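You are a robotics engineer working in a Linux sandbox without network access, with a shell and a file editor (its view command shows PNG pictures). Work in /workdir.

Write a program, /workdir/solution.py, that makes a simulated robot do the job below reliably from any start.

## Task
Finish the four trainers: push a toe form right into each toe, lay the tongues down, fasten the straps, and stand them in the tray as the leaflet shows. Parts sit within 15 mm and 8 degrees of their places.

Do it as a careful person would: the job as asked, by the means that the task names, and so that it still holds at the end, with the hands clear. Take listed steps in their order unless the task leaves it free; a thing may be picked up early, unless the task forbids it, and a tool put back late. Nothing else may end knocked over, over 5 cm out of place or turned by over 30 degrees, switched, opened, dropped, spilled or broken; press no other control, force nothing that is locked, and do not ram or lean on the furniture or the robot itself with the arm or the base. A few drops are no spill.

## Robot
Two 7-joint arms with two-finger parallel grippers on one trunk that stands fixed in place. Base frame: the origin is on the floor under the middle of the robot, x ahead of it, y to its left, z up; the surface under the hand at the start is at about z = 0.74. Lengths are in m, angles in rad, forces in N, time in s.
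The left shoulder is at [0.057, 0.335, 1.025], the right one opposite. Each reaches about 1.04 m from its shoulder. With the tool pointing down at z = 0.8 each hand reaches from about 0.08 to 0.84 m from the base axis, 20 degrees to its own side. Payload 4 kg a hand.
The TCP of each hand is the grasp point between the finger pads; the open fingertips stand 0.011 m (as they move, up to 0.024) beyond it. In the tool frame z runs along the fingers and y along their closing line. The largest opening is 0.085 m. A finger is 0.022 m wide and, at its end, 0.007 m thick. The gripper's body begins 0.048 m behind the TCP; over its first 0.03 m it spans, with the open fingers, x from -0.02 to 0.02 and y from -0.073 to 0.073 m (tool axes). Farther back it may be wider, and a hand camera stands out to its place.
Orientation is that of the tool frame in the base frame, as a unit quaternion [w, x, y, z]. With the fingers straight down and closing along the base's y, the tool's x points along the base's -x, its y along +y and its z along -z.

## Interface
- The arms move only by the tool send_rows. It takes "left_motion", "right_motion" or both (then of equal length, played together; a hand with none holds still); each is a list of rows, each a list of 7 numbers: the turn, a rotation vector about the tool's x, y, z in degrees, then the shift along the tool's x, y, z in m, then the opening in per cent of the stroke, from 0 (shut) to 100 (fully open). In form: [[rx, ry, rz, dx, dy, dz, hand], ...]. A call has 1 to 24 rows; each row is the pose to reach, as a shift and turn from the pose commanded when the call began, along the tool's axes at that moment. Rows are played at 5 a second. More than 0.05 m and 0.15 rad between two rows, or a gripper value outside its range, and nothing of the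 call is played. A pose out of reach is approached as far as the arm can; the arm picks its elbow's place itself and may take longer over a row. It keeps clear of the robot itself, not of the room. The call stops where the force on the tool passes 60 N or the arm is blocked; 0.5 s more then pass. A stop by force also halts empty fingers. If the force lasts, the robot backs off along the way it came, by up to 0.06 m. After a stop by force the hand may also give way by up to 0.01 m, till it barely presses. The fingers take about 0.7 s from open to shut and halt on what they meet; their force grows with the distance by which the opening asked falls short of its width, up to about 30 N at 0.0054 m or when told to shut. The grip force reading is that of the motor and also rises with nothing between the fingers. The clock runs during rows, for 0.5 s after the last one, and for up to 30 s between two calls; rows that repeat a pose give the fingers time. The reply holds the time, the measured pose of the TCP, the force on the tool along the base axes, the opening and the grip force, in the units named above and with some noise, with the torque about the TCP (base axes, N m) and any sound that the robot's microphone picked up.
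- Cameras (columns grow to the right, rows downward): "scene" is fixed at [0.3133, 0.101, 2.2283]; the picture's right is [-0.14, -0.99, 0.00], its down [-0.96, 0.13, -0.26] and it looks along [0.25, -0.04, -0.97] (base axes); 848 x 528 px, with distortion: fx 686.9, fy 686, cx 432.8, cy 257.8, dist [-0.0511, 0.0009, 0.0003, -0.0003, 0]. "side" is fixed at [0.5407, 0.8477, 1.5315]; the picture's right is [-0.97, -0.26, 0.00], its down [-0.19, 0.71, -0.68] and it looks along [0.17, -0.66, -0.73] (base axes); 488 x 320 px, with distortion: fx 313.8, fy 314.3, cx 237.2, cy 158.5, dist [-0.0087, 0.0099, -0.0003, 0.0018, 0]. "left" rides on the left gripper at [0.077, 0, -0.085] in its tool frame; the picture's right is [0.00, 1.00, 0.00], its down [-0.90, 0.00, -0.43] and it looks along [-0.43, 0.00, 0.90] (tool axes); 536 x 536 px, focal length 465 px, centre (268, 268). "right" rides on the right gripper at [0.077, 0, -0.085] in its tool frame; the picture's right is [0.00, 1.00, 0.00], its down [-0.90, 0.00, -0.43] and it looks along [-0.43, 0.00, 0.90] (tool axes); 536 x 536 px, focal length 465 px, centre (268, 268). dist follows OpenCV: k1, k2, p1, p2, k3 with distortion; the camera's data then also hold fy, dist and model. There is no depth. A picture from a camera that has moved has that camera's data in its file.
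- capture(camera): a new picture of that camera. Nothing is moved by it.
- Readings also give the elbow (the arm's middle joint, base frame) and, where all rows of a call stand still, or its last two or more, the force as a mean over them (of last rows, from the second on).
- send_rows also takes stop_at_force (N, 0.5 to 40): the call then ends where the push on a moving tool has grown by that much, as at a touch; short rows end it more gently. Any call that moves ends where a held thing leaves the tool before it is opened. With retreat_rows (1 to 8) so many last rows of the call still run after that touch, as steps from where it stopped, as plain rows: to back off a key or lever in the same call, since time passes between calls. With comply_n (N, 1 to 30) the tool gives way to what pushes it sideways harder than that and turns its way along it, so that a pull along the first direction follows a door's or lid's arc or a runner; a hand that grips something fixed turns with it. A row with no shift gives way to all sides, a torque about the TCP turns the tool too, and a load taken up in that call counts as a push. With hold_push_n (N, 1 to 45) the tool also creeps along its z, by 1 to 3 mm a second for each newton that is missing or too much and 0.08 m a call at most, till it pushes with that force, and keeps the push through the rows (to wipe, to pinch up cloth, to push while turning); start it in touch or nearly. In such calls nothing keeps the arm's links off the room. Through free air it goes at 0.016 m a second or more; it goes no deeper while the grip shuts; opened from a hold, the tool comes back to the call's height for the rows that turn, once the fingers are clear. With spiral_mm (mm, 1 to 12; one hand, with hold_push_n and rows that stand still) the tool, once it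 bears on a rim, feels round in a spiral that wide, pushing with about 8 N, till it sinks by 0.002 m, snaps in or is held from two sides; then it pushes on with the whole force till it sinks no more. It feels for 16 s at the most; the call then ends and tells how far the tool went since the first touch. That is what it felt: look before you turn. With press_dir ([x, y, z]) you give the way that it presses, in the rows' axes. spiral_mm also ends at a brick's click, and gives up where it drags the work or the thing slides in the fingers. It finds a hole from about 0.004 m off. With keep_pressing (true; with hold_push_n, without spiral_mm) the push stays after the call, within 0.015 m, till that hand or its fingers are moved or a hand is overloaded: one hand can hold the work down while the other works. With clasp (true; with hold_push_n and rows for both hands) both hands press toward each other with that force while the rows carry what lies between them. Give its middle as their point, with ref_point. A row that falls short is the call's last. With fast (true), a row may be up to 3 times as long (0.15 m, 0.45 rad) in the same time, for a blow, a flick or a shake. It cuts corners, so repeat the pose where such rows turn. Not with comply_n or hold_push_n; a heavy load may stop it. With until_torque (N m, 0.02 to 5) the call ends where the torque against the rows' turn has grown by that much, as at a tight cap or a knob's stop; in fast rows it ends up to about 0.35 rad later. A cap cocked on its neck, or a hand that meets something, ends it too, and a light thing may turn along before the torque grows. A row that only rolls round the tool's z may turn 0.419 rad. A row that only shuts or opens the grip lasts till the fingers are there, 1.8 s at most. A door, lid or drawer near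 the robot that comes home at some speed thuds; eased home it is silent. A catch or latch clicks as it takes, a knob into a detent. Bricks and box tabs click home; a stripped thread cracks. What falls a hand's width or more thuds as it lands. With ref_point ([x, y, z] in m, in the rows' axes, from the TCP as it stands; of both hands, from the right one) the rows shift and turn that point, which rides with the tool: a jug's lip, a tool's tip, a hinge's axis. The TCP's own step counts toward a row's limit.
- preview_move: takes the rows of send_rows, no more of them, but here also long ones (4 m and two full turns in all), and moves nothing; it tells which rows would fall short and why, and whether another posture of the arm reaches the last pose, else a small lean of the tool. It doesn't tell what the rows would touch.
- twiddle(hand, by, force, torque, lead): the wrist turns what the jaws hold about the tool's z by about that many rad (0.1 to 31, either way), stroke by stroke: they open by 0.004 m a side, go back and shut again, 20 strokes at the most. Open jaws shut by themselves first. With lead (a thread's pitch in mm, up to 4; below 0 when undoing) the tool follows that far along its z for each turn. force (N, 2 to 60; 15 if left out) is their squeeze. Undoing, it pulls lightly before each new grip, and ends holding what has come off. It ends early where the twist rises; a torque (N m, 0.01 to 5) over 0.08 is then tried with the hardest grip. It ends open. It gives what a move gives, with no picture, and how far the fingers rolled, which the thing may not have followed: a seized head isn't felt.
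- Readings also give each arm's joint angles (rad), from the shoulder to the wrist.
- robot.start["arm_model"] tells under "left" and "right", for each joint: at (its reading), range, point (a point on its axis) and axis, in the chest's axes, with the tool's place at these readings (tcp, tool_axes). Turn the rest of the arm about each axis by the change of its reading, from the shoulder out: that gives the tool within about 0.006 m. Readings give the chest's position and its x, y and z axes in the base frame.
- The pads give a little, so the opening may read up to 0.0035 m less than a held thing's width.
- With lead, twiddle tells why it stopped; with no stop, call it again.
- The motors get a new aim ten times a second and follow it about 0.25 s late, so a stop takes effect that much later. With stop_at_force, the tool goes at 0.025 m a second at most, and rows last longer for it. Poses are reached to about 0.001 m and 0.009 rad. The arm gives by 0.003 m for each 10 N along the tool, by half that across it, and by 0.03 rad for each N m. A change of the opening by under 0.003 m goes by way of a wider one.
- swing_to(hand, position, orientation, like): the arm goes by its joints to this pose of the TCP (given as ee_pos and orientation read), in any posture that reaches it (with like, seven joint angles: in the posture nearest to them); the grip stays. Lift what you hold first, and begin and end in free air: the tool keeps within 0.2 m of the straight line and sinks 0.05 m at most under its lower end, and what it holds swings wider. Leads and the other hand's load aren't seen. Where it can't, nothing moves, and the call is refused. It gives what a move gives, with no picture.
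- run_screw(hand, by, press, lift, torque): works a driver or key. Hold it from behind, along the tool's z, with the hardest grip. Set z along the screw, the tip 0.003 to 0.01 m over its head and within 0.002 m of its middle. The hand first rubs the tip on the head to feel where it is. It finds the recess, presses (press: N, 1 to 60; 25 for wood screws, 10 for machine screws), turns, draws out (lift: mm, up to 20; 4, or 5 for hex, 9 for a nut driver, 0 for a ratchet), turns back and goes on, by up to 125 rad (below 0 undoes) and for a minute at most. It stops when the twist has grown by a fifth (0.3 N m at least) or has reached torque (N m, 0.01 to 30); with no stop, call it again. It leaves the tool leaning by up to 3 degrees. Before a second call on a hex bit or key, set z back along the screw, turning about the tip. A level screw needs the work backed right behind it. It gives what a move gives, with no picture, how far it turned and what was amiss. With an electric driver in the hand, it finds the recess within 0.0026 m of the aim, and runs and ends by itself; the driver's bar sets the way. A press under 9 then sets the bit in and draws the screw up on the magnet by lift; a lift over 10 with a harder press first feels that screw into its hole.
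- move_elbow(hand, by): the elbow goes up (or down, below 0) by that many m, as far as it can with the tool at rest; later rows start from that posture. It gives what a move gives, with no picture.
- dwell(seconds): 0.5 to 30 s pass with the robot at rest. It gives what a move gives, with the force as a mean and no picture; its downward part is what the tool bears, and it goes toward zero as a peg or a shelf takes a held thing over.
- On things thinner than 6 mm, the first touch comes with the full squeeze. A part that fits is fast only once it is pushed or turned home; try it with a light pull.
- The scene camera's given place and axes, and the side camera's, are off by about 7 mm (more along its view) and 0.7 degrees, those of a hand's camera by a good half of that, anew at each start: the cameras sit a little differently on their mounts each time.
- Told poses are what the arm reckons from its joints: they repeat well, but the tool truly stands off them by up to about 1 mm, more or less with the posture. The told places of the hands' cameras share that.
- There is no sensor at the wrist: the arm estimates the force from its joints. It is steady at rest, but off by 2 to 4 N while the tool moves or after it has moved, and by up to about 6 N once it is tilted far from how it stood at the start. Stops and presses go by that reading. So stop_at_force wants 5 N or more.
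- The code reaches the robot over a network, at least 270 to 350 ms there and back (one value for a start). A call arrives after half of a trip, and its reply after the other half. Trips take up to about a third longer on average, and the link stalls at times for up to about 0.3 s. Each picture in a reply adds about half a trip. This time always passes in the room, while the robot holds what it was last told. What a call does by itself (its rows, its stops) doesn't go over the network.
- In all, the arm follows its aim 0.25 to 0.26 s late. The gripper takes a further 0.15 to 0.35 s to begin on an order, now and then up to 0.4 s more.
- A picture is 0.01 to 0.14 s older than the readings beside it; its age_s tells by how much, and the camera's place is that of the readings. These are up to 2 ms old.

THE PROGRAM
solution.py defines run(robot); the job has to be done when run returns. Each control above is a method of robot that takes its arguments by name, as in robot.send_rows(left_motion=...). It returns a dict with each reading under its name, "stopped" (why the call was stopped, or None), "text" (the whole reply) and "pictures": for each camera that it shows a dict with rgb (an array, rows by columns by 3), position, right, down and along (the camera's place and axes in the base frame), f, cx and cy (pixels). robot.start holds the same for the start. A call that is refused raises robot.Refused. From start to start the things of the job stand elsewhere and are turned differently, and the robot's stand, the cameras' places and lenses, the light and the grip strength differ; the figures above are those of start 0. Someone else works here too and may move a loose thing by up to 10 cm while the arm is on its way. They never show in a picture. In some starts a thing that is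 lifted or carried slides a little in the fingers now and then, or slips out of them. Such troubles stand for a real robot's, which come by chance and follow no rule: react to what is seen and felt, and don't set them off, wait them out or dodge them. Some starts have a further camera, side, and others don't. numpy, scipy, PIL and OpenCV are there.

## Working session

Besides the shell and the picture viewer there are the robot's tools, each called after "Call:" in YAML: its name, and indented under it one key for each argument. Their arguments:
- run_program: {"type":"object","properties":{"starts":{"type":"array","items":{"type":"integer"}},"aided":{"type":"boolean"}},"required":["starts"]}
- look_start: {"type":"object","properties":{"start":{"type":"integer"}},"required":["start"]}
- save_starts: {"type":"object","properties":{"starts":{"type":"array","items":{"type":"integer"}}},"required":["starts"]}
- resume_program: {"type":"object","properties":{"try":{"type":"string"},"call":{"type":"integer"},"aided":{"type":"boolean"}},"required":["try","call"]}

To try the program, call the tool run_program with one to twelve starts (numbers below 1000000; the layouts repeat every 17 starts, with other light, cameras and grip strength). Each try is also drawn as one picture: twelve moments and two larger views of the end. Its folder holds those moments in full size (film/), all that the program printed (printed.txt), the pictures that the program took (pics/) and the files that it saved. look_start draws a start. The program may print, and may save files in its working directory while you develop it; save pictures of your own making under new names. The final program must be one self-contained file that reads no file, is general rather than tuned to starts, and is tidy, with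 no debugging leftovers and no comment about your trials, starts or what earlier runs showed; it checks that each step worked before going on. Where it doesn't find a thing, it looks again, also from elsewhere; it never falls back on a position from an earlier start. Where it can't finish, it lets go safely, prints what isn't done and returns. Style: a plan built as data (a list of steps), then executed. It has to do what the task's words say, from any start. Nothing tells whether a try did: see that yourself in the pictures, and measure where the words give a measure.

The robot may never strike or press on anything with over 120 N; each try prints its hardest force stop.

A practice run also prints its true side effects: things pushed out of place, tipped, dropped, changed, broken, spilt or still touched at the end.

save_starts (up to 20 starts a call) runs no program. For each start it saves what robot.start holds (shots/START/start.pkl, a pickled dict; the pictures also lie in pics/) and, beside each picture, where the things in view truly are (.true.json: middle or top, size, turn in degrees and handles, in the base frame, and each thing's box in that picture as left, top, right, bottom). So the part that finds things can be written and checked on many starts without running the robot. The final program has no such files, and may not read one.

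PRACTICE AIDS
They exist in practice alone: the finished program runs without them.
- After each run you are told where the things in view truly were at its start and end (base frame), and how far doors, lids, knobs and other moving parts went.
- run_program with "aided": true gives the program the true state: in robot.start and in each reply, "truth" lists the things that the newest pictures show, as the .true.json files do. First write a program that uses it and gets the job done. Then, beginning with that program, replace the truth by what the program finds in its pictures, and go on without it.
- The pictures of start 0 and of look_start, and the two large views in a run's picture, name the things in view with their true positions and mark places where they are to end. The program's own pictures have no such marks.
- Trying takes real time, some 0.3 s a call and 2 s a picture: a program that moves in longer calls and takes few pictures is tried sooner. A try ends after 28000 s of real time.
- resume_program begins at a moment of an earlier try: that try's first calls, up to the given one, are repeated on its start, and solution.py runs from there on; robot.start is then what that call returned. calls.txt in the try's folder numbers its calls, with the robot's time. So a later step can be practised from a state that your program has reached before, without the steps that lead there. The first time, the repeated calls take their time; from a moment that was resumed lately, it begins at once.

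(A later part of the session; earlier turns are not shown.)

Call:
run_program:
  starts: [102,121,124,125,128,129,130,131,132,133,134,135]
  aided: true

```text
start 102: the program ran to its end; ended at 1550 s after 598 calls; force stops 0; side effects: none; picture: runs/031_start102/film.png
truly, at the start (base frame, m): pair tray middle [0.652, 0.069, 0.752], turned -90.0 degrees; blue left trainer middle [0.635, 0.392, 0.793], turned -86.0 degrees; toe form middle [0.886, 0.482, 0.76], turned -112.0 degrees; blue right trainer middle [0.674, 0.538, 0.793], turned -93.0 degrees; toe form middle [0.879, 0.346, 0.76], turned 72.0 degrees; green left trainer middle [0.643, -0.373, 0.793], turned -89.0 degrees; toe form middle [0.835, -0.153, 0.76], turned -2.0 degrees; green right trainer middle [0.665, -0.233, 0.793], turned -90.0 degrees; toe form middle [0.904, -0.32, 0.76], turned 4.0 degrees; blue left strap end middle [0.643, 0.315, 0.88], turned to 68.8 degrees (shut 0.0, open 70.0); blue left inner collar middle [0.602, 0.362, 0.812], turned to -0.0 degrees (shut 0.0, open 28.0); green right strap end middle [0.668, -0.156, 0.88], turned to 68.8 degrees (shut 0.0, open 70.0); blue left strap middle [0.641, 0.332, 0.824], turned to 86.0 degrees (shut 0.0, open 88.0); blue left outer collar middle [0.599, 0.419, 0.812], turned to -0.0 degrees (shut 0.0, open 28.0); blue left tongue middle [0.659, 0.394, 0.845], turned to 60.0 degrees (shut 0.0, open 75.0); green right inner collar middle [0.63, -0.205, 0.812], turned to -0.0 degrees (shut 0.0, open 28.0)
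truly, at the end (base frame, m): pair tray middle [0.652, 0.069, 0.752], turned -90.0 degrees; blue left trainer middle [0.651, 0.224, 0.798], turned -90.0 degrees; toe form middle [0.702, 0.224, 0.788], turned -90.0 degrees; blue right trainer middle [0.653, 0.121, 0.798], turned -91.0 degrees; toe form middle [0.704, 0.121, 0.788], turned -91.0 degrees; green left trainer middle [0.65, 0.017, 0.798], turned -90.0 degrees; toe form middle [0.701, 0.017, 0.788], turned -89.0 degrees; green right trainer middle [0.651, -0.086, 0.798], turned -90.0 degrees; toe form middle [0.702, -0.086, 0.788], turned -90.0 degrees; blue left outer collar middle [0.616, 0.253, 0.817], turned to -0.0 degrees (shut 0.0, open 28.0); blue left inner collar middle [0.616, 0.196, 0.817], turned to -0.0 degrees (shut 0.0, open 28.0); blue left tongue middle [0.646, 0.225, 0.825], turned to -0.0 degrees (shut 0.0, open 75.0); blue left strap end middle [0.654, 0.256, 0.816], turned to -0.0 degrees (shut 0.0, open 70.0); blue left strap middle [0.654, 0.207, 0.83], turned to -0.0 degrees (shut 0.0, open 88.0); blue right inner collar middle [0.618, 0.149, 0.817], turned to -0.0 degrees (shut 0.0, open 28.0); blue right strap middle [0.656, 0.138, 0.83], turned to -0.0 degrees (shut 0.0, open 88.0)
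truly, parts that move: blue left strap end turns from 0 (shut) to 70 (open) degrees: 68.8 at the start, -0 to 69.6 on the way, -0 at the end; blue left inner collar turns from 0 (shut) to 28 (open) degrees: -0 at the start, -0 to 11.2 on the way, -0 at the end; green right strap end turns from 0 (shut) to 70 (open) degrees: 68.8 at the start, -0 to 69.7 on the way, -0 at the end; blue left strap turns from 0 (shut) to 88 (open) degrees: 86 at the start, -0 to 87 on the way, -0 at the end; blue left outer collar turns from 0 (shut) to 28 (open) degrees: -0 at the start, -0 to 10 on the way, -0 at the end; blue left tongue turns from 0 (shut) to 75 (open) degrees: 60 at the start, -0 to 64.6 on the way, -0 at the end; green right inner collar turns from 0 (shut) to 28 (open) degrees: -0 at the start, -0 to 11.3 on the way, -0 at the end; green left strap end turns from 0 (shut) to 70 (open) degrees: 68.8 at the start, -0 to 69.4 on the way, -0 at the end
 cpu 143

start 121: the simulator could not run this start; take another

start 124: the program ran to its end; ended at 1599 s after 644 calls; force stops 0; side effects: none; picture: runs/031_start124/film.png
truly, at the start (base frame, m): pair tray middle [0.714, 0.081, 0.752], turned -89.0 degrees; blue left trainer middle [0.696, 0.363, 0.793], turned -86.0 degrees; toe form middle [0.977, 0.515, 0.76], turned -78.0 degrees; blue right trainer middle [0.679, 0.488, 0.793], turned -91.0 degrees; toe form middle [0.891, 0.302, 0.76], turned -179.0 degrees; green left trainer middle [0.697, -0.377, 0.793], turned -110.0 degrees; toe form middle [0.879, -0.202, 0.76], turned -4.0 degrees; green right trainer middle [0.689, -0.22, 0.793], turned -96.0 degrees; toe form middle [0.914, -0.356, 0.76], turned 147.0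 degrees; blue left strap end middle [0.704, 0.286, 0.88], turned to 68.8 degrees (shut 0.0, open 70.0); blue left inner collar middle [0.663, 0.332, 0.812], turned to -0.0 degrees (shut 0.0, open 28.0); blue left strap middle [0.703, 0.304, 0.824], turned to 86.0 degrees (shut 0.0, open 88.0); blue left outer collar middle [0.659, 0.389, 0.812], turned to -0.0 degrees (shut 0.0, open 28.0); blue left tongue middle [0.719, 0.365, 0.845], turned to 60.0 degrees (shut 0.0, open 75.0); green right strap end middle [0.7, -0.144, 0.88], turned to 68.8 degrees (shut 0.0, open 70.0); blue right outer collar middle [0.644, 0.459, 0.812], turned to -0.0 degrees (shut 0.0, open 28.0)
truly, at the end (base frame, m): pair tray middle [0.714, 0.081, 0.752], turned -89.0 degrees; blue left trainer middle [0.711, 0.239, 0.798], turned -89.0 degrees; toe form middle [0.764, 0.139, 0.788], turned -92.0 degrees; blue right trainer middle [0.713, 0.135, 0.798], turned -89.0 degrees; toe form middle [0.763, 0.239, 0.788], turned -90.0 degrees; green left trainer middle [0.708, -0.383, 0.793], turned -110.0 degrees; toe form middle [0.756, -0.4, 0.783], turned -110.0 degrees; green right trainer middle [0.717, -0.073, 0.798], turned -89.0 degrees; toe form middle [0.767, -0.071, 0.788], turned -90.0 degrees; green left strap end middle [0.683, -0.459, 0.878], turned to 70.4 degrees (shut 0.0, open 70.0); green left inner collar middle [0.666, -0.397, 0.812], turned to -0.0 degrees (shut 0.0, open 28.0); blue left outer collar middle [0.676, 0.268, 0.817], turned to -0.0 degrees (shut 0.0, open 28.0); green left outer collar middle [0.685, -0.343, 0.812], turned to -0.0 degrees (shut 0.0, open 28.0); blue left inner collar middle [0.677, 0.211, 0.817], turned to -0.0 degrees (shut 0.0, open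 28.0); green left tongue middle [0.704, -0.38, 0.82], turned to -0.0 degrees (shut 0.0, open 75.0); green left strap middle [0.69, -0.44, 0.824], turned to 88.0 degrees (shut 0.0, open 88.0)
truly, parts that move: blue left strap end turns from 0 (shut) to 70 (open) degrees: 68.8 at the start, -0 to 69.7 on the way, -0 at the end; blue left inner collar turns from 0 (shut) to 28 (open) degrees: -0 at the start, -0 to 11.8 on the way, -0 at the end; blue left strap turns from 0 (shut) to 88 (open) degrees: 86 at the start, -0 to 87.1 on the way, -0 at the end; blue left outer collar turns from 0 (shut) to 28 (open) degrees: -0 at the start, -0 to 10.9 on the way, -0 at the end; blue left tongue turns from 0 (shut) to 75 (open) degrees: 60 at the start, -0 to 62.4 on the way, -0 at the end; green right strap end turns from 0 (shut) to 70 (open) degrees: 68.8 at the start, -0 to 69.3 on the way, -0 at the end; blue right outer collar turns from 0 (shut) to 28 (open) degrees: -0 at the start, -0 to 10.5 on the way, -0 at the end; green left strap end turns from 0 (shut) to 70 (open) degrees: 68.8 at the start, 68.8 to 70.4 on the way, 70.4 at the end
 cpu 125

start 125: the program ran to its end; ended at 1731 s after 684 calls; force stops 0; side effects: none; picture: runs/031_start125/film.png
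truly, at the start (base frame, m): pair tray middle [0.711, 0.089, 0.752], turned -91.0 degrees; blue left trainer middle [0.698, 0.365, 0.793], turned -90.0 degrees; toe form middle [0.905, 0.494, 0.76], turned 179.0 degrees; blue right trainer middle [0.71, 0.528, 0.793], turned -77.0 degrees; toe form middle [0.893, 0.297, 0.76], turned 179.0 degrees; green left trainer middle [0.685, -0.331, 0.793], turned -94.0 degrees; toe form middle [0.902, -0.191, 0.76], turned -101.0 degrees; green right trainer middle [0.679, -0.201, 0.793], turned -95.0 degrees; toe form middle [0.969, -0.318, 0.76], turned -8.0 degrees; green right strap end middle [0.689, -0.124, 0.88], turned to 68.8 degrees (shut 0.0, open 70.0); green right inner collar middle [0.646, -0.17, 0.812], turned to -0.0 degrees (shut 0.0, open 28.0); blue left strap end middle [0.702, 0.288, 0.88], turned to 68.8 degrees (shut 0.0, open 70.0); green right outer collar middle [0.642, -0.227, 0.812], turned to -0.0 degrees (shut 0.0, open 28.0); green right tongue middle [0.702, -0.204, 0.845], turned to 60.0 degrees (shut 0.0, open 75.0); green right strap middle [0.687, -0.142, 0.824], turned to 86.0 degrees (shut 0.0, open 88.0); blue left inner collar middle [0.664, 0.337, 0.812], turned to -0.0 degrees (shut 0.0, open 28.0)
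truly, at the end (base frame, m): pair tray middle [0.711, 0.089, 0.752], turned -91.0 degrees; blue left trainer middle [0.712, 0.246, 0.798], turned -91.0 degrees; toe form middle [0.762, 0.142, 0.788], turned -91.0 degrees; blue right trainer middle [0.71, 0.142, 0.798], turned -91.0 degrees; toe form middle [0.764, 0.242, 0.788], turned -91.0 degrees; green left trainer middle [0.709, 0.038, 0.798], turned -91.0 degrees; toe form middle [0.759, -0.063, 0.788], turned -90.0 degrees; green right trainer middle [0.707, -0.064, 0.798], turned -90.0 degrees; toe form middle [0.76, 0.036, 0.788], turned -90.0 degrees; blue left outer collar middle [0.678, 0.276, 0.817], turned to -0.0 degrees (shut 0.0, open 28.0); blue left inner collar middle [0.677, 0.219, 0.817], turned to -0.0 degrees (shut 0.0, open 28.0); blue left tongue middle [0.707, 0.247, 0.825], turned to -0.0 degrees (shut 0.0, open 75.0); blue left strap middle [0.714, 0.229, 0.83], turned to -0.0 degrees (shut 0.0, open 88.0); blue left strap end middle [0.716, 0.278, 0.816], turned to -0.0 degrees (shut 0.0, open 70.0); blue right inner collar middle [0.676, 0.17, 0.817], turned to -0.0 degrees (shut 0.0, open 28.0); blue right strap middle [0.713, 0.159, 0.83], turned to -0.0 degrees (shut 0.0, open 88.0)
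truly, parts that move: green right strap end turns from 0 (shut) to 70 (open) degrees: 68.8 at the start, -0 to 69.6 on the way, -0 at the end; green right inner collar turns from 0 (shut) to 28 (open) degrees: -0 at the start, -0 to 12.4 on the way, -0 at the end; blue left strap end turns from 0 (shut) to 70 (open) degrees: 68.8 at the start, -0 to 69.5 on the way, -0 at the end; green right outer collar turns from 0 (shut) to 28 (open) degrees: -0 at the start, -0 to 10.8 on the way, -0 at the end; green right tongue turns from 0 (shut) to 75 (open) degrees: 60 at the start, -0 to 61.8 on the way, -0 at the end; green right strap turns from 0 (shut) to 88 (open) degrees: 86 at the start, -0 to 87 on the way, -0 at the end; blue left inner collar turns from 0 (shut) to 28 (open) degrees: -0 at the start, -0 to 10.7 on the way, -0 at the end; blue left strap turns from 0 (shut) to 88 (open) degrees: 86 at the start, -0 to 86.8 on the way, -0 at the end
 cpu 183

start 128: the program ran to its end; ended at 2191 s after 819 calls; force stops 0; side effects: none; picture: runs/031_start128/film.png
truly, at the start (base frame, m): pair tray middle [0.641, 0.069, 0.752], turned -90.0 degrees; blue left trainer middle [0.656, 0.365, 0.793], turned -93.0 degrees; toe form middle [0.895, 0.553, 0.76], turned 80.0 degrees; blue right trainer middle [0.644, 0.607, 0.793], turned -24.0 degrees; toe form middle [0.844, 0.324, 0.76], turned 177.0 degrees; green left trainer middle [0.653, -0.353, 0.793], turned -104.0 degrees; toe form middle [0.848, -0.148, 0.76], turned 4.0 degrees; green right trainer middle [0.65, -0.212, 0.793], turned -86.0 degrees; toe form middle [0.84, -0.378, 0.76], turned -3.0 degrees; blue left strap end middle [0.655, 0.287, 0.88], turned to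 68.8 degrees (shut 0.0, open 70.0); green right strap end middle [0.648, -0.135, 0.88], turned to 68.8 degrees (shut 0.0, open 70.0); blue left inner collar middle [0.62, 0.339, 0.812], turned to -0.0 degrees (shut 0.0, open 28.0); blue left strap middle [0.656, 0.305, 0.824], turned to 86.0 degrees (shut 0.0, open 88.0); blue left tongue middle [0.68, 0.364, 0.845], turned to 60.0 degrees (shut 0.0, open 75.0); green right inner collar middle [0.613, -0.187, 0.812], turned to -0.0 degrees (shut 0.0, open 28.0); blue left outer collar middle [0.623, 0.396, 0.812], turned to -0.0 degrees (shut 0.0, open 28.0)
truly, at the end (base frame, m): pair tray middle [0.641, 0.069, 0.752], turned -90.0 degrees; blue left trainer middle [0.639, 0.224, 0.798], turned -90.0 degrees; toe form middle [0.692, 0.122, 0.788], turned -92.0 degrees; blue right trainer middle [0.641, 0.12, 0.798], turned -90.0 degrees; toe form middle [0.69, 0.223, 0.788], turned -89.0 degrees; green left trainer middle [0.729, -0.374, 0.793], turned -108.0 degrees; toe form middle [0.74, -0.198, 0.783], turned -74.0 degrees; green right trainer middle [0.688, -0.202, 0.793], turned -85.0 degrees; toe form middle [0.777, -0.391, 0.783], turned -104.0 degrees; blue left outer collar middle [0.605, 0.253, 0.817], turned to -0.0 degrees (shut 0.0, open 28.0); blue left tongue middle [0.635, 0.224, 0.825], turned to -0.0 degrees (shut 0.0, open 75.0); blue left inner collar middle [0.605, 0.196, 0.817], turned to -0.0 degrees (shut 0.0, open 28.0); blue left strap end middle [0.642, 0.256, 0.816], turned to -0.0 degrees (shut 0.0, open 70.0); blue left strap middle [0.642, 0.206, 0.83], turned to -0.0 degrees (shut 0.0, open 88.0); green right outer collar middle [0.656, -0.233, 0.812], turned to -0.0 degrees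 (shut 0.0, open 28.0); blue right inner collar middle [0.606, 0.148, 0.817], turned to -0.0 degrees (shut 0.0, open 28.0)
truly, parts that move: blue left strap end turns from 0 (shut) to 70 (open) degrees: 68.8 at the start, -0 to 69.8 on the way, -0 at the end; green right strap end turns from 0 (shut) to 70 (open) degrees: 68.8 at the start, 68.8 to 69.4 on the way, 69.4 at the end; blue left inner collar turns from 0 (shut) to 28 (open) degrees: -0 at the start, -0 to 12.3 on the way, -0 at the end; blue left strap turns from 0 (shut) to 88 (open) degrees: 86 at the start, -0 to 87.2 on the way, -0 at the end; blue left tongue turns from 0 (shut) to 75 (open) degrees: 60 at the start, -0 to 63.4 on the way, -0 at the end; green right inner collar turns from 0 (shut) to 28 (open) degrees: -0 at the start, -0 to 11.4 on the way, -0 at the end; blue left outer collar turns from 0 (shut) to 28 (open) degrees: -0 at the start, -0 to 10.3 on the way, -0 at the end; green left strap end turns from 0 (shut) to 70 (open) degrees: 68.8 at the start, -0 to 70.4 on the way, -0 at the end
 cpu 174

start 129: the program ran to its end; ended at 1830 s after 676 calls; force stops 0; side effects: none; picture: runs/031_start129/film.png
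truly, at the start (base frame, m): pair tray middle [0.713, 0.081, 0.752], turned -89.0 degrees; blue left trainer middle [0.696, 0.371, 0.793], turned -92.0 degrees; toe form middle [0.93, 0.508, 0.76], turned 112.0 degrees; blue right trainer middle [0.694, 0.565, 0.793], turned -4.0 degrees; toe form middle [0.895, 0.356, 0.76], turned -178.0 degrees; green left trainer middle [0.697, -0.374, 0.793], turned -80.0 degrees; toe form middle [0.893, -0.19, 0.76], turned 3.0 degrees; green right trainer middle [0.701, -0.232, 0.793], turned -93.0 degrees; toe form middle [0.952, -0.3, 0.76], turned 88.0 degrees; green right strap end middle [0.708, -0.155, 0.88], turned to 68.8 degrees (shut 0.0, open 70.0); green right inner collar middle [0.667, -0.203, 0.812], turned to -0.0 degrees (shut 0.0, open 28.0); green right strap middle [0.706, -0.173, 0.824], turned to 86.0 degrees (shut 0.0, open 88.0); blue left strap end middle [0.696, 0.294, 0.88], turned to 68.8 degrees (shut 0.0, open 70.0); green right outer collar middle [0.665, -0.26, 0.812], turned to -0.0 degrees (shut 0.0, open 28.0); green right tongue middle [0.725, -0.234, 0.845], turned to 60.0 degrees (shut 0.0, open 75.0); blue left inner collar middle [0.66, 0.345, 0.812], turned to -0.0 degrees (shut 0.0, open 28.0)
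truly, at the end (base frame, m): pair tray middle [0.713, 0.081, 0.752], turned -89.0 degrees; blue left trainer middle [0.711, 0.236, 0.798], turned -89.0 degrees; toe form middle [0.765, 0.136, 0.788], turned -89.0 degrees; blue right trainer middle [0.714, 0.134, 0.798], turned -89.0 degrees; toe form middle [0.762, 0.236, 0.788], turned -89.0 degrees; green left trainer middle [0.697, -0.374, 0.793], turned -80.0 degrees; toe form middle [0.877, -0.202, 0.76], turned -23.0 degrees; green right trainer middle [0.714, -0.074, 0.798], turned -90.0 degrees; toe form middle [0.764, -0.073, 0.788], turned -91.0 degrees; green left outer collar middle [0.658, -0.352, 0.812], turned to -0.0 degrees (shut 0.0, open 28.0); green left strap end middle [0.714, -0.45, 0.88], turned to 68.8 degrees (shut 0.0, open 70.0); blue left outer collar middle [0.676, 0.264, 0.817], turned to -0.0 degrees (shut 0.0, open 28.0); green left inner collar middle [0.668, -0.408, 0.812], turned to -0.0 degrees (shut 0.0, open 28.0); green left tongue middle [0.721, -0.369, 0.845], turned to 60.0 degrees (shut 0.0, open 75.0); blue left inner collar middle [0.677, 0.207, 0.817], turned to -0.0 degrees (shut 0.0, open 28.0); blue left tongue middle [0.706, 0.236, 0.825], turned to -0.0 degrees (shut 0.0, open 75.0)
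truly, parts that move: green right strap end turns from 0 (shut) to 70 (open) degrees: 68.8 at the start, -0 to 69.6 on the way, -0 at the end; green right inner collar turns from 0 (shut) to 28 (open) degrees: -0 at the start, -0 to 12.6 on the way, -0 at the end; green right strap turns from 0 (shut) to 88 (open) degrees: 86 at the start, -0 to 87 on the way, -0 at the end; blue left strap end turns from 0 (shut) to 70 (open) degrees: 68.8 at the start, -0 to 69.3 on the way, -0 at the end; green right outer collar turns from 0 (shut) to 28 (open) degrees: -0 at the start, -0 to 10.5 on the way, -0 at the end; green right tongue turns from 0 (shut) to 75 (open) degrees: 60 at the start, -0 to 62.4 on the way, -0 at the end; blue left inner collar turns from 0 (shut) to 28 (open) degrees: -0 at the start, -0 to 11.8 on the way, -0 at the end; blue left strap turns from 0 (shut) to 88 (open) degrees: 86 at the start, -0 to 86.6 on the way, -0 at the end
 cpu 213

start 130: the simulator could not run this start; take another

start 131: the program ran to its end; ended at 792 s after 263 calls; force stops 0; side effects: none; picture: runs/031_start131/film.png
truly, at the start (base frame, m): pair tray middle [0.648, 0.081, 0.752], turned -86.0 degrees; blue left trainer middle [0.633, 0.384, 0.793], turned -89.0 degrees; toe form middle [0.895, 0.481, 0.76], turned 95.0 degrees; blue right trainer middle [0.655, 0.543, 0.793], turned -81.0 degrees; toe form middle [0.843, 0.291, 0.76], turned 179.0 degrees; green left trainer middle [0.665, -0.417, 0.793], turned -62.0 degrees; toe form middle [0.877, -0.185, 0.76], turned -175.0 degrees; green right trainer middle [0.661, -0.245, 0.793], turned -91.0 degrees; toe form middle [0.851, -0.359, 0.76], turned 174.0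 degrees; blue left strap end middle [0.638, 0.307, 0.88], turned to 68.8 degrees (shut 0.0, open 70.0); blue left inner collar middle [0.599, 0.356, 0.812], turned to -0.0 degrees (shut 0.0, open 28.0); blue left strap middle [0.637, 0.325, 0.824], turned to 86.0 degrees (shut 0.0, open 88.0); green right strap end middle [0.666, -0.168, 0.88], turned to 68.8 degrees (shut 0.0, open 70.0); blue left tongue middle [0.656, 0.386, 0.845], turned to 60.0 degrees (shut 0.0, open 75.0); blue left outer collar middle [0.597, 0.413, 0.812], turned to -0.0 degrees (shut 0.0, open 28.0); green right inner collar middle [0.627, -0.217, 0.812], turned to -0.0 degrees (shut 0.0, open 28.0)
truly, at the end (base frame, m): pair tray middle [0.648, 0.08, 0.752], turned -86.0 degrees; blue left trainer middle [0.633, 0.384, 0.793], turned -89.0 degrees; toe form middle [0.575, 0.204, 0.756], turned 99.0 degrees; blue right trainer middle [0.655, 0.543, 0.793], turned -81.0 degrees; toe form middle [0.843, 0.291, 0.76], turned 179.0 degrees; green left trainer middle [0.665, -0.417, 0.793], turned -62.0 degrees; toe form middle [0.877, -0.185, 0.76], turned -175.0 degrees; green right trainer middle [0.661, -0.245, 0.793], turned -91.0 degrees; toe form middle [0.851, -0.359, 0.76], turned 174.0 degrees; blue left strap end middle [0.638, 0.307, 0.88], turned to 68.8 degrees (shut 0.0, open 70.0); blue left strap middle [0.637, 0.325, 0.824], turned to 86.0 degrees (shut 0.0, open 88.0); blue left inner collar middle [0.599, 0.356, 0.812], turned to -0.0 degrees (shut 0.0, open 28.0); blue left tongue middle [0.656, 0.386, 0.845], turned to 60.0 degrees (shut 0.0, open 75.0); blue left outer collar middle [0.597, 0.413, 0.812], turned to -0.0 degrees (shut 0.0, open 28.0); green right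 outer collar middle [0.626, -0.274, 0.812], turned to -0.0 degrees (shut 0.0, open 28.0); green left outer collar middle [0.62, -0.407, 0.812], turned to -0.0 degrees (shut 0.0, open 28.0)
truly, parts that move: blue left strap end turns from 0 (shut) to 70 (open) degrees: 68.8 at the start, 68.8 to 68.8 on the way, 68.8 at the end; blue left inner collar turns from 0 (shut) to 28 (open) degrees: -0 at the start, -0 to -0 on the way, -0 at the end; blue left strap turns from 0 (shut) to 88 (open) degrees: 86 at the start, 86 to 86 on the way, 86 at the end; green right strap end turns from 0 (shut) to 70 (open) degrees: 68.8 at the start, 68.8 to 68.8 on the way, 68.8 at the end; blue left tongue turns from 0 (shut) to 75 (open) degrees: 60 at the start, 60 to 60 on the way, 60 at the end; blue left outer collar turns from 0 (shut) to 28 (open) degrees: -0 at the start, -0 to -0 on the way, -0 at the end; green right inner collar turns from 0 (shut) to 28 (open) degrees: -0 at the start, -0 to -0 on the way, -0 at the end; green right outer collar turns from 0 (shut) to 28 (open) degrees: -0 at the start, -0 to -0 on the way, -0 at the end
 cpu 181

start 132: the program ran to its end; ended at 1552 s after 589 calls; force stops 0; side effects: none; picture: runs/031_start132/film.png
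truly, at the start (base frame, m): pair tray middle [0.725, 0.08, 0.752], turned -90.0 degrees; blue left trainer middle [0.712, 0.368, 0.793], turned -85.0 degrees; toe form middle [0.913, 0.513, 0.76], turned 111.0 degrees; blue right trainer middle [0.678, 0.518, 0.793], turned -84.0 degrees; toe form middle [0.885, 0.363, 0.76], turned 179.0 degrees; green left trainer middle [0.672, -0.335, 0.793], turned -90.0 degrees; toe form middle [0.978, -0.208, 0.76], turned 92.0 degrees; green right trainer middle [0.698, -0.218, 0.793], turned -92.0 degrees; toe form middle [0.879, -0.364, 0.76], turned 155.0 degrees; green right strap end middle [0.704, -0.141, 0.88], turned to 68.8 degrees (shut 0.0, open 70.0); green right inner collar middle [0.664, -0.188, 0.812], turned to -0.0 degrees (shut 0.0, open 28.0); green right strap middle [0.703, -0.158, 0.824], turned to 86.0 degrees (shut 0.0, open 88.0); green right outer collar middle [0.662, -0.245, 0.812], turned to -0.0 degrees (shut 0.0, open 28.0); green right tongue middle [0.721, -0.219, 0.845], turned to 60.0 degrees (shut 0.0, open 75.0); green left outer collar middle [0.638, -0.306, 0.812], turned to -0.0 degrees (shut 0.0, open 28.0); green left tongue middle [0.696, -0.334, 0.845], turned to 60.0 degrees (shut 0.0, open 75.0)
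truly, at the end (base frame, m): pair tray middle [0.725, 0.08, 0.752], turned -90.0 degrees; blue left trainer middle [0.725, 0.235, 0.798], turned -90.0 degrees; toe form middle [0.774, 0.137, 0.788], turned -90.0 degrees; blue right trainer middle [0.722, 0.134, 0.798], turned -90.0 degrees; toe form middle [0.776, 0.234, 0.788], turned -90.0 degrees; green left trainer middle [0.726, 0.027, 0.798], turned -90.0 degrees; toe form middle [0.777, -0.075, 0.788], turned -91.0 degrees; green right trainer middle [0.727, -0.076, 0.798], turned -90.0 degrees; toe form middle [0.777, 0.025, 0.788], turned -86.0 degrees; blue left outer collar middle [0.69, 0.265, 0.817], turned to -0.0 degrees (shut 0.0, open 28.0); blue left inner collar middle [0.69, 0.208, 0.817], turned to -0.0 degrees (shut 0.0, open 28.0); blue left tongue middle [0.72, 0.236, 0.825], turned to -0.0 degrees (shut 0.0, open 75.0); blue left strap end middle [0.728, 0.268, 0.816], turned to -0.0 degrees (shut 0.0, open 70.0); blue left strap middle [0.728, 0.218, 0.83], turned to -0.0 degrees (shut 0.0, open 88.0); blue right inner collar middle [0.687, 0.162, 0.817], turned to -0.0 degrees (shut 0.0, open 28.0); blue right strap middle [0.725, 0.152, 0.83], turned to -0.0 degrees (shut 0.0, open 88.0)
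truly, parts that move: green right strap end turns from 0 (shut) to 70 (open) degrees: 68.8 at the start, -0 to 69.2 on the way, -0 at the end; green right inner collar turns from 0 (shut) to 28 (open) degrees: -0 at the start, -0 to 12.2 on the way, -0 at the end; green right strap turns from 0 (shut) to 88 (open) degrees: 86 at the start, -0 to 86.5 on the way, -0 at the end; green right outer collar turns from 0 (shut) to 28 (open) degrees: -0 at the start, -0 to 10.4 on the way, -0 at the end; green right tongue turns from 0 (shut) to 75 (open) degrees: 60 at the start, -0 to 61.3 on the way, -0 at the end; green left outer collar turns from 0 (shut) to 28 (open) degrees: -0 at the start, -0 to 11.3 on the way, -0 at the end; green left tongue turns from 0 (shut) to 75 (open) degrees: 60 at the start, -0 to 61.8 on the way, -0 at the end; green left strap end turns from 0 (shut) to 70 (open) degrees: 68.8 at the start, -0 to 70 on the way, -0 at the end
 cpu 140

start 133: the program ran to its end; ended at 1528 s after 572 calls; force stops 0; side effects: none; picture: runs/031_start133/film.png
truly, at the start (base frame, m): pair tray middle [0.65, 0.07, 0.752], turned -93.0 degrees; blue left trainer middle [0.66, 0.375, 0.793], turned -90.0 degrees; toe form middle [0.937, 0.512, 0.76], turned 48.0 degrees; blue right trainer middle [0.665, 0.537, 0.793], turned -80.0 degrees; toe form middle [0.831, 0.364, 0.76], turned -178.0 degrees; green left trainer middle [0.664, -0.379, 0.793], turned -60.0 degrees; toe form middle [0.846, -0.124, 0.76], turned -3.0 degrees; green right trainer middle [0.651, -0.21, 0.793], turned -92.0 degrees; toe form middle [0.849, -0.333, 0.76], turned -11.0 degrees; blue left strap end middle [0.664, 0.298, 0.88], turned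 to 68.8 degrees (shut 0.0, open 70.0); blue left inner collar middle [0.626, 0.347, 0.812], turned to -0.0 degrees (shut 0.0, open 28.0); green right strap end middle [0.657, -0.133, 0.88], turned to 68.8 degrees (shut 0.0, open 70.0); blue left strap middle [0.663, 0.315, 0.824], turned to 86.0 degrees (shut 0.0, open 88.0); blue left tongue middle [0.684, 0.376, 0.845], turned to 60.0 degrees (shut 0.0, open 75.0); blue left outer collar middle [0.625, 0.404, 0.812], turned to -0.0 degrees (shut 0.0, open 28.0); green right inner collar middle [0.617, -0.181, 0.812], turned to -0.0 degrees (shut 0.0, open 28.0)
truly, at the end (base frame, m): pair tray middle [0.65, 0.07, 0.752], turned -93.0 degrees; blue left trainer middle [0.657, 0.225, 0.798], turned -93.0 degrees; toe form middle [0.708, 0.222, 0.788], turned -92.0 degrees; blue right trainer middle [0.654, 0.123, 0.798], turned -93.0 degrees; toe form middle [0.706, 0.122, 0.788], turned -92.0 degrees; green left trainer middle [0.645, 0.018, 0.798], turned -93.0 degrees; toe form middle [0.691, -0.084, 0.788], turned -96.0 degrees; green right trainer middle [0.641, -0.085, 0.798], turned -92.0 degrees; toe form middle [0.696, 0.014, 0.788], turned -90.0 degrees; blue left outer collar middle [0.623, 0.256, 0.817], turned to -0.0 degrees (shut 0.0, open 28.0); blue left inner collar middle [0.621, 0.199, 0.817], turned to -0.0 degrees (shut 0.0, open 28.0); blue left tongue middle [0.652, 0.226, 0.825], turned to -0.0 degrees (shut 0.0, open 75.0); blue left strap end middle [0.661, 0.257, 0.816], turned to -0.0 degrees (shut 0.0, open 70.0); blue left strap middle [0.659, 0.208, 0.83], turned to -0.0 degrees (shut 0.0, open 88.0); blue right inner collar middle [0.62, 0.152, 0.817], turned to -0.0 degrees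 (shut 0.0, open 28.0); green right outer collar middle [0.605, -0.112, 0.817], turned to -0.0 degrees (shut 0.0, open 28.0)
truly, parts that move: blue left strap end turns from 0 (shut) to 70 (open) degrees: 68.8 at the start, -0 to 69.4 on the way, -0 at the end; blue left inner collar turns from 0 (shut) to 28 (open) degrees: -0 at the start, -0 to 13.1 on the way, -0 at the end; green right strap end turns from 0 (shut) to 70 (open) degrees: 68.8 at the start, -0 to 70.2 on the way, -0 at the end; blue left strap turns from 0 (shut) to 88 (open) degrees: 86 at the start, -0 to 86.7 on the way, -0 at the end; blue left tongue turns from 0 (shut) to 75 (open) degrees: 60 at the start, -0 to 61.6 on the way, -0 at the end; blue left outer collar turns from 0 (shut) to 28 (open) degrees: -0 at the start, -0 to 10 on the way, -0 at the end; green right inner collar turns from 0 (shut) to 28 (open) degrees: -0 at the start, -0 to 10.8 on the way, -0 at the end; blue right outer collar turns from 0 (shut) to 28 (open) degrees: -0 at the start, -0 to 10.6 on the way, -0 at the end
 cpu 155

start 134: the program ran to its end; ended at 2180 s after 849 calls; force stops 0; side effects: fin mint l form on the floor; picture: runs/031_start134/film.png
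truly, at the start (base frame, m): pair tray middle [0.635, 0.075, 0.752], turned 87.0 degrees; blue left trainer middle [0.652, 0.367, 0.793], turned -84.0 degrees; toe form middle [0.965, 0.516, 0.76], turned 110.0 degrees; blue right trainer middle [0.641, 0.495, 0.793], turned -92.0 degrees; toe form middle [0.915, 0.379, 0.76], turned 84.0 degrees; green left trainer middle [0.638, -0.4, 0.793], turned -90.0 degrees; toe form middle [0.901, -0.209, 0.76], turned -125.0 degrees; green right trainer middle [0.652, -0.216, 0.793], turned -96.0 degrees; toe form middle [0.903, -0.379, 0.76], turned -138.0 degrees; blue left strap end middle [0.663, 0.29, 0.88], turned to 68.8 degrees (shut 0.0, open 70.0); blue left inner collar middle [0.62, 0.335, 0.812], turned to -0.0 degrees (shut 0.0, open 28.0); blue left strap middle [0.661, 0.308, 0.824], turned to 86.0 degrees (shut 0.0, open 88.0); blue left tongue middle [0.676, 0.37, 0.845], turned to 60.0 degrees (shut 0.0, open 75.0); blue left outer collar middle [0.614, 0.392, 0.812], turned to -0.0 degrees (shut 0.0, open 28.0); green right strap end middle [0.662, -0.139, 0.88], turned to 68.8 degrees (shut 0.0, open 70.0); green right outer collar middle [0.615, -0.241, 0.812], turned to -0.0 degrees (shut 0.0, open 28.0)
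truly, at the end (base frame, m): pair tray middle [0.635, 0.075, 0.752], turned 87.0 degrees; blue left trainer middle [0.624, -0.079, 0.798], turned 86.0 degrees; toe form middle [0.573, -0.075, 0.788], turned 86.0 degrees; blue right trainer middle [0.629, 0.023, 0.798], turned 87.0 degrees; toe form middle [0.578, 0.025, 0.788], turned 87.0 degrees; green left trainer middle [0.638, -0.37, 0.793], turned -90.0 degrees; toe form middle [0.441, -0.211, 0.011], turned 19.0 degrees; green right trainer middle [0.636, 0.231, 0.798], turned 86.0 degrees; toe form middle [0.586, 0.23, 0.788], turned 83.0 degrees; green left strap end middle [0.641, -0.447, 0.879], turned to 68.9 degrees (shut 0.0, open 70.0); green left outer collar middle [0.604, -0.34, 0.812], turned to -0.0 degrees (shut 0.0, open 28.0); green left inner collar middle [0.603, -0.397, 0.812], turned to -0.0 degrees (shut 0.0, open 28.0); green left tongue middle [0.662, -0.369, 0.845], turned to 60.0 degrees (shut 0.0, open 75.0); green right strap end middle [0.635, 0.264, 0.816], turned to -0.0 degrees (shut 0.0, open 70.0); green right strap middle [0.632, 0.214, 0.83], turned to -0.0 degrees (shut 0.0, open 88.0); green right tongue middle [0.641, 0.232, 0.825], turned to -0.0 degrees (shut 0.0, open 75.0)
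truly, parts that move: blue left strap end turns from 0 (shut) to 70 (open) degrees: 68.8 at the start, -0 to 69.3 on the way, -0 at the end; blue left inner collar turns from 0 (shut) to 28 (open) degrees: -0 at the start, -0 to 10.9 on the way, -0 at the end; blue left strap turns from 0 (shut) to 88 (open) degrees: 86 at the start, -0 to 86.6 on the way, -0 at the end; blue left tongue turns from 0 (shut) to 75 (open) degrees: 60 at the start, -0 to 61.2 on the way, -0 at the end; blue left outer collar turns from 0 (shut) to 28 (open) degrees: -0 at the start, -0 to 10 on the way, -0 at the end; green right strap end turns from 0 (shut) to 70 (open) degrees: 68.8 at the start, -0 to 69.6 on the way, -0 at the end; green right outer collar turns from 0 (shut) to 28 (open) degrees: -0 at the start, -0 to 10.9 on the way, -0 at the end; blue right outer collar turns from 0 (shut) to 28 (open) degrees: -0 at the start, -0 to 10.7 on the way, -0 at the end
 cpu 220

start 135: the simulator could not run this start; take another
```

```bash
cd /workdir; cp -r src src_v6; python3 dev/s.py 031 | cut -c1-700; ls runs | grep 031; ls runs/031_start121 2>/dev/null | head -3
```

```text
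== 102 
  #29 I:br D P ~ t LEFT#64 (-6,1,84 t72 y4)sUP/0 E t (-2,1,84 t74 y4)sUP/0 Tip LEFT#88 (-17,-1,70 t35 y2)s45/-1 U (14,-3,42 t2 y-3)s35/0 U (52,2,43 t1 y0)s1/0 
  #117 I:bl P ~ t (-5,1,79 t53 y-1)sUP/0 E (-9,2,57 t19 y-1)s50/3 U (19,3,42 t2 y0)s30/2 U (52,0,43 t1 y0)s2/1 
  #175 I:gr D LEFT#184 ~ [right hand was stopped on its way] ?f 
  #192 I:gr N D D P ~ t (-9,-1,82 t63 y0)sUP/0 E t (-9,0,82 t62 y1)sUP/0 Tip (-5,-2,56 t15 y0)s48/-4 U (14,-3,42 t2 y-3)s35/-1 U (51,0,43 t1 y0)s2/-1 
  #307 I:gl D P ~ t (-8,1,82 t61 y2)sUP/0 E t (-1,1,77 t48 y-1)sUP/0 Tip (-8,1,57 t17 y-1)s51/1 U (26,2,42 t1 y0)s26/2 U (51,0,43 t1 y0)s3/0 T...x4 St St t St St Mgl Mgr Mbr Mbl t 
  END 598 calls 1549.7 s; cpu 143
== 121 
== 124 
  #27 I:br P LEFT#43 (-6,-1,56 t17 y1)s48/-1 U (14,-4,42 t2 y-7)s35/1 U (51,2,43 t1 y-3)s1/3 
  #72 I:bl N N D D P LEFT#143 (-1,2,54 t15 y0)s45/3 U (14,1,42 t2 y-2)s37/2 U (52,-1,43 t1 y-1)s1/-1 
  #173 I:gr N N [form moved] 
  #198 I:gr N D P (-5,-2,55 t17 y0)s47/-2 U (18,-2,42 t2 y-3)s32/-1 U (51,0,43 t1 y-1)s3/0 
  #269 I:gl N N P LEFT#302 ~ [right hand was stopped on its way] ?f 
  #310 I:gl P LEFT#325 (-9,1,57 t18 y0)s51/3 U (28,3,42 t1 y0)s24/3 U (50,0,43 t1 y0)s1/1 T...x4 St...x4 t St...x11 t ND Mgr Mbr t Mbl 
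  END 644 calls 1598.8 s; cpu 125
== 125 Mbr 
  #40 I:br N N D P ~ t (-1,-1,76 t47 y0)sUP/0 E (-6,-1,56 t18 y0)s49/-2 U (19,-3,42 t2 y0)s33/-3 U (51,2,43 t1 y0)s1/1 
  #136 I:bl N N D D P ~ t (-4,1,78 t50 y0)sUP/0 E (-12,-3,51 t19 y0)s61/-8 H (21,2,42 t2 y-3)s29/5 U (52,-3,43 t1 y0)s1/-1 
  #247 I:gr P [form moved] 
  #257 I:gr D P ~ t (-1,-1,76 t47 y0)sUP/0 E (-5,-2,56 t17 y0)s47/-1 U (26,-3,42 t1 y0)s24/-3 U (52,1,43 t1 y0)s1/1 
  #331 I:gl N...x8 P ~ (-13,2,58 t19 y1)s54/2 U (23,-0,42 t2 y2)s28/0 U (51,-1,43 t1 y1)s1/-2 T...x4 St...x4 Mgl Mgr Mbr Mbl 
  END 684 calls 1730.8 s; cpu 183
== 128 REF:swing_to it found no way there; nothing #23 REF:swing_to it found no way there; nothing #25 
  #30 I:br D D P ~ t (-8,-0,82 t63 y1)sUP/0 E t (-7,1,82 t62 y2)sUP/0 Tip (-12,-1,58 t19 y0)s56/-5 H t (-12,-2,58 t17 y-1)s55/-6 H (-10,-1,57 t17 y-1)s53/-5 U (26,-2,42 t1 y0)s24/-1 U (50,2,43 t1 y-2)s1/2 
  #149 I:bl N P ~ LEFT#178 (-11,-4,51 t19 y-1)s61/-9 H (20,2,42 t2 y-1)s31/3 U (51,-1,43 t1 y1)s2/-1 
  #207 I:gr N D D P ~ t (-8,-1,81 t60 y-1)sUP/0 E t (-10,-1,81 t59 y-2)sUP/0 Tip (-11,-2,57 t18 y-1)s52/-2 U (41,-1,43 t1 y14)s9/-8 S (50,-1,43 t1 y13)s1/-9 U (53,-2,43 t2 y13)s-1/-9 S = U (52,-1,43 t2 y13)s-1/-8 S = U (52,-2,43 t1 y11)s-1/-9 S = U (52,-1,43 t2 y11)s-2/-7 ND 
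  #398 I:gl N D D P ~ t (-6,1,79 t53 y0)sUP/0 E (-23,7,51 t19 y2)s71/11 H t (-23,6,51 t19 y-1)s71/11 H (-22,6,51 t19 y-2)s70/13 U = H (20,3,42 t2 y9)s30/-2 U (50,-2,43 t1 y5)s1/-6 U (50,-2,43 t1 y4)s2/-3 T...x3 St...x3 t St...x8 Mgl [noway move green left]...x12 ND Mbr t Mbl t 
  END 819 calls 2190.9 s; cpu 174
== 129 Mbr t 
  #40 I:br D D P (-13,-1,58 t20 y0)s55/-4 U (15,-3,42 t2 y-5)s35/0 U (51,0,43 t1 y0)s1/2 
  #118 I:bl N N t N D P (-12,2,58 t19 y0)s54/2 U (25,1,42 t1 y0)s25/2 U (51,-0,43 t1 y0)s1/-1 
  #214 I:gr D D P (-13,-2,58 t19 y0)s54/-2 U (26,-1,42 t1 y0)s26/-1 U (51,2,43 t1 y-1)s1/1 
  #291 I:gl N N D ~ [right hand nohold] ?f 
  #332 I:gl D LEFT#341 ~ [right hand was stopped on its way] ~ ?f 
  #349 I:gl D LEFT#358 ~ [right hand was stopped on its way] ?f 
  #366 I:gl D LEFT#375 ~ [right hand was stopped on its way] ?f 
  #383 I:gl D LEFT#392 ~ [right hand was stopped on its way] ?f 
  #400 I:gl D [right hand nohold] ?f 
  #416 I:gl D LEFT#425 ~ [right hand was stopped on its way] ?f 
  #433 I:gl D LEFT#442 ~ [right hand was stopped on its way] ~ ?f 
  #450 I:gl D LEFT#459 ~ [right hand was stopped on its way] ?f 
  #467 I:gl D LEFT#476 ~ [right hand was stopped on its way] ?f 
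  #484 I:gl D ~ [right hand nohold] ?f 
  #501 I:gl D ~ [right hand nohold] ?f ND T...x3 St...x3 Mgr Mbr Mbl 
  END 676 calls 1829.6 s; cpu 213
== 130 
== 131 REF:swing_to it found no way there; nothing #23 REF:swing_to it found no way there; nothing #25 
  #30 I:br D P LEFT#55 ~ [left hand was stopped on its way] ?f 
  #62 I:br ?f ?f [lost sight of form] ?f 
  #76 I:br ?f ?f [lost sight of form] ?f 
  #90 I:br ?f ?f [lost sight of form] ?f 
  #104 I:br ?f ?f [lost sight of form] ?f 
  #118 I:br ?f ?f [lost sight of form] ?f 
  #132 I:br D [left hand nohold] ~ back ?f 
  #150 I:br ?f D [left hand nohold] ~ back ?f 
  #172 I:br D [left hand nohold] ~ back ?f 
  #190 I:br D [left hand nohold] ~ back ?f 
  #208 I:br D [form moved] 
  #218 I:br D [form moved] ND 
  #230 I:bl D [form moved] 
  #240 I:bl D [form moved] 
  #250 I:bl D [left hand nohold] ~ back [left hand nohold] [During handling of above exception, another exce] [too many setbacks] 
  END 263 calls 791.4 s; cpu 181
== 132 
  #29 I:br D D P LEFT#77 (-2,-2,55 t16 y-1)s45/-2 U (18,-3,42 t2 y-1)s32/-3 U (51,1,43 t1 y0)s0/2 
  #106 I:bl N D D P LEFT#166 (-6,1,56 t17 y-1)s49/0 U (19,2,42 t2 y1)s30/1 U (51,-1,43 t1 y0)s2/-1 
  #196 I:gr D D P (-14,-2,59 t20 y0)s55/-1 U (22,-2,42 t2 y0)s29/-4 U (51,-0,43 t1 y-1)s2/0 
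  #274 I:gl N N D P ~ t (-2,1,77 t48 y0)sUP/0 E (-15,7,50 t18 y2)s64/10 H (20,3,42 t2 y9)s30/-1 U (50,-4,43 t1 y5)s1/-7 U (50,-3,43 t1 y4)s2/-4 T...x4 St...x4 Mgl Mgr Mbr Mbl 
  END 589 calls 1551.9 s; cpu 140
== 133 
  #29 I:br D t P (-14,-1,59 t19 y0)s55/-3 U (29,-3,42 t1 y-3)s23/-1 U (52,1,43 t1 y0)s0/1 
  #89 I:bl N D t P (-12,1,58 t19 y0)s53/1 U (26,1,42 t1 y1)s25/0 U (51,-1,43 t1 y1)s1/-1 
  #163 I:gr N D D P (-19,-7,51 t18 y-4)s68/-11 H (22,-4,42 t2 y-9)s30/1 U (51,3,43 t1 y-7)s1/7 U (51,2,43 t1 y-4)s2/2 Mgl 
  #275 I:gl N D D P (-11,2,57 t18 y1)s53/2 U (13,2,42 t2 y5)s38/1 U (51,-1,43 t1 y2)s2/-3 T...x3 t T St St t St St t Mgl t Mgr t Mbr Mbl 
  END 572 calls 1527.7 s; cpu 155
== 134 
  #29 I:br D P (-13,-2,58 t20 y-1)s54/-3 U (22,-2,42 t2 y-1)s28/-1 U (51,1,43 t1 y0)s2/0 
  #90 I:bl D D t P ~ (-10,2,57 t19 y2)s52/2 U (17,2,42 t2 y4)s32/0 U (51,-0,43 t1 y0)s2/1 
  #168 I:gr P ~ (-17,-7,51 t18 y-3)s67/-10 H (21,-4,42 t2 y-9)s29/0 U (51,4,43 t1 y-5)s1/6 U (51,3,43 t1 y-4)s2/4 Mgl 
  #235 I:gl D P LEFT#259 ~ [right hand was stopped on its way] ?f [form unseen] 
  #294 I:gl ?f [form unseen] 
  #332 I:gl ?f [form unseen] 
  #370 I:gl ?f [form unseen] 
  #408 I:gl ?f [form unseen] 
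  #446 I:gl ?f [form unseen] 
  #484 I:gl ?f [form unseen] 
  #522 I:gl ?f [form unseen] 
  #560 I:gl ?f [form unseen] 
  #598 I:gl ?f [form unseen] 
  #636 I:gl ?f [form unseen] ND (51,1,43 t1 y0)s1/0 T T t T St...x3 Mgr Mgr Mbl ~ t Mbr 
  END 849 calls 2180.2 s; cpu 220
== 135 
031_start102
031_start121
031_start124
031_start125
031_start128
031_start129
031_start130
031_start131
031_start132
031_start133
031_start134
031_start135
cap_003.pkl
cap_005.pkl
cap_007.pkl
```

```bash
cd /workdir && for s in 121 130 135; do echo == $s; ls runs/031_start$s | grep -v cap_ | head; ls runs/031_start$s | grep -c cap_; tail -3 runs/031_start$s/detail.txt | cut -c1-220; ls -l --time-style=full-iso runs/031_start$s/detail.txt; done; df -h /workdir | tail -1; du -sh runs
```

```text
== 121
detail.txt
pics
printed.txt
solution.py
10
#17 t48 travel:1451 r [ 0.625 -0.33   1.177] g85.1 F[0.9, 0.7, 0.2]
#19 t54 travel:1451 r [ 0.653 -0.287  1.177] g85.1 F[0.9, -0.5, -0.2]
#21 t60 travel:1451 r [ 0.638 -0.172  1.177] g85.1 F[0.6, -0.2, 0.4]
-rw-r--r-- 1 agent agent 798 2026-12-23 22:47:07.142170484 +0000 runs/031_start121/detail.txt
== 130
detail.txt
pics
printed.txt
solution.py
10
#19 t53 travel:1451 r [ 0.626 -0.33   1.177] g85.1 F[1.2, -0.2, -0.9]
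#21 t58 travel:1451 r [ 0.653 -0.287  1.176] g85.1 F[2.4, 0.1, -0.9]
#23 t65 travel:1451 r [ 0.638 -0.172  1.177] g85.1 F[-0.6, -1.4, -1.4]
-rw-r--r-- 1 agent agent 946 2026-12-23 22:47:14.382170789 +0000 runs/031_start130/detail.txt
== 135
detail.txt
pics
printed.txt
solution.py
10
#17 t47 travel:1451 r [ 0.625 -0.33   1.177] g85.2 F[-0.2, 3.6, -0.7]
#19 t52 travel:1451 r [ 0.653 -0.288  1.176] g85.2 F[0.5, 2.8, -2.7]
#21 t58 travel:1451 r [ 0.638 -0.172  1.177] g85.2 F[-0.5, 1.6, 0.6]
-rw-r--r-- 1 agent agent 797 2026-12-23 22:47:31.882171527 +0000 runs/031_start135/detail.txt
/dev/vda        252G  4.5G   77G   6% /
3.0G	runs
```

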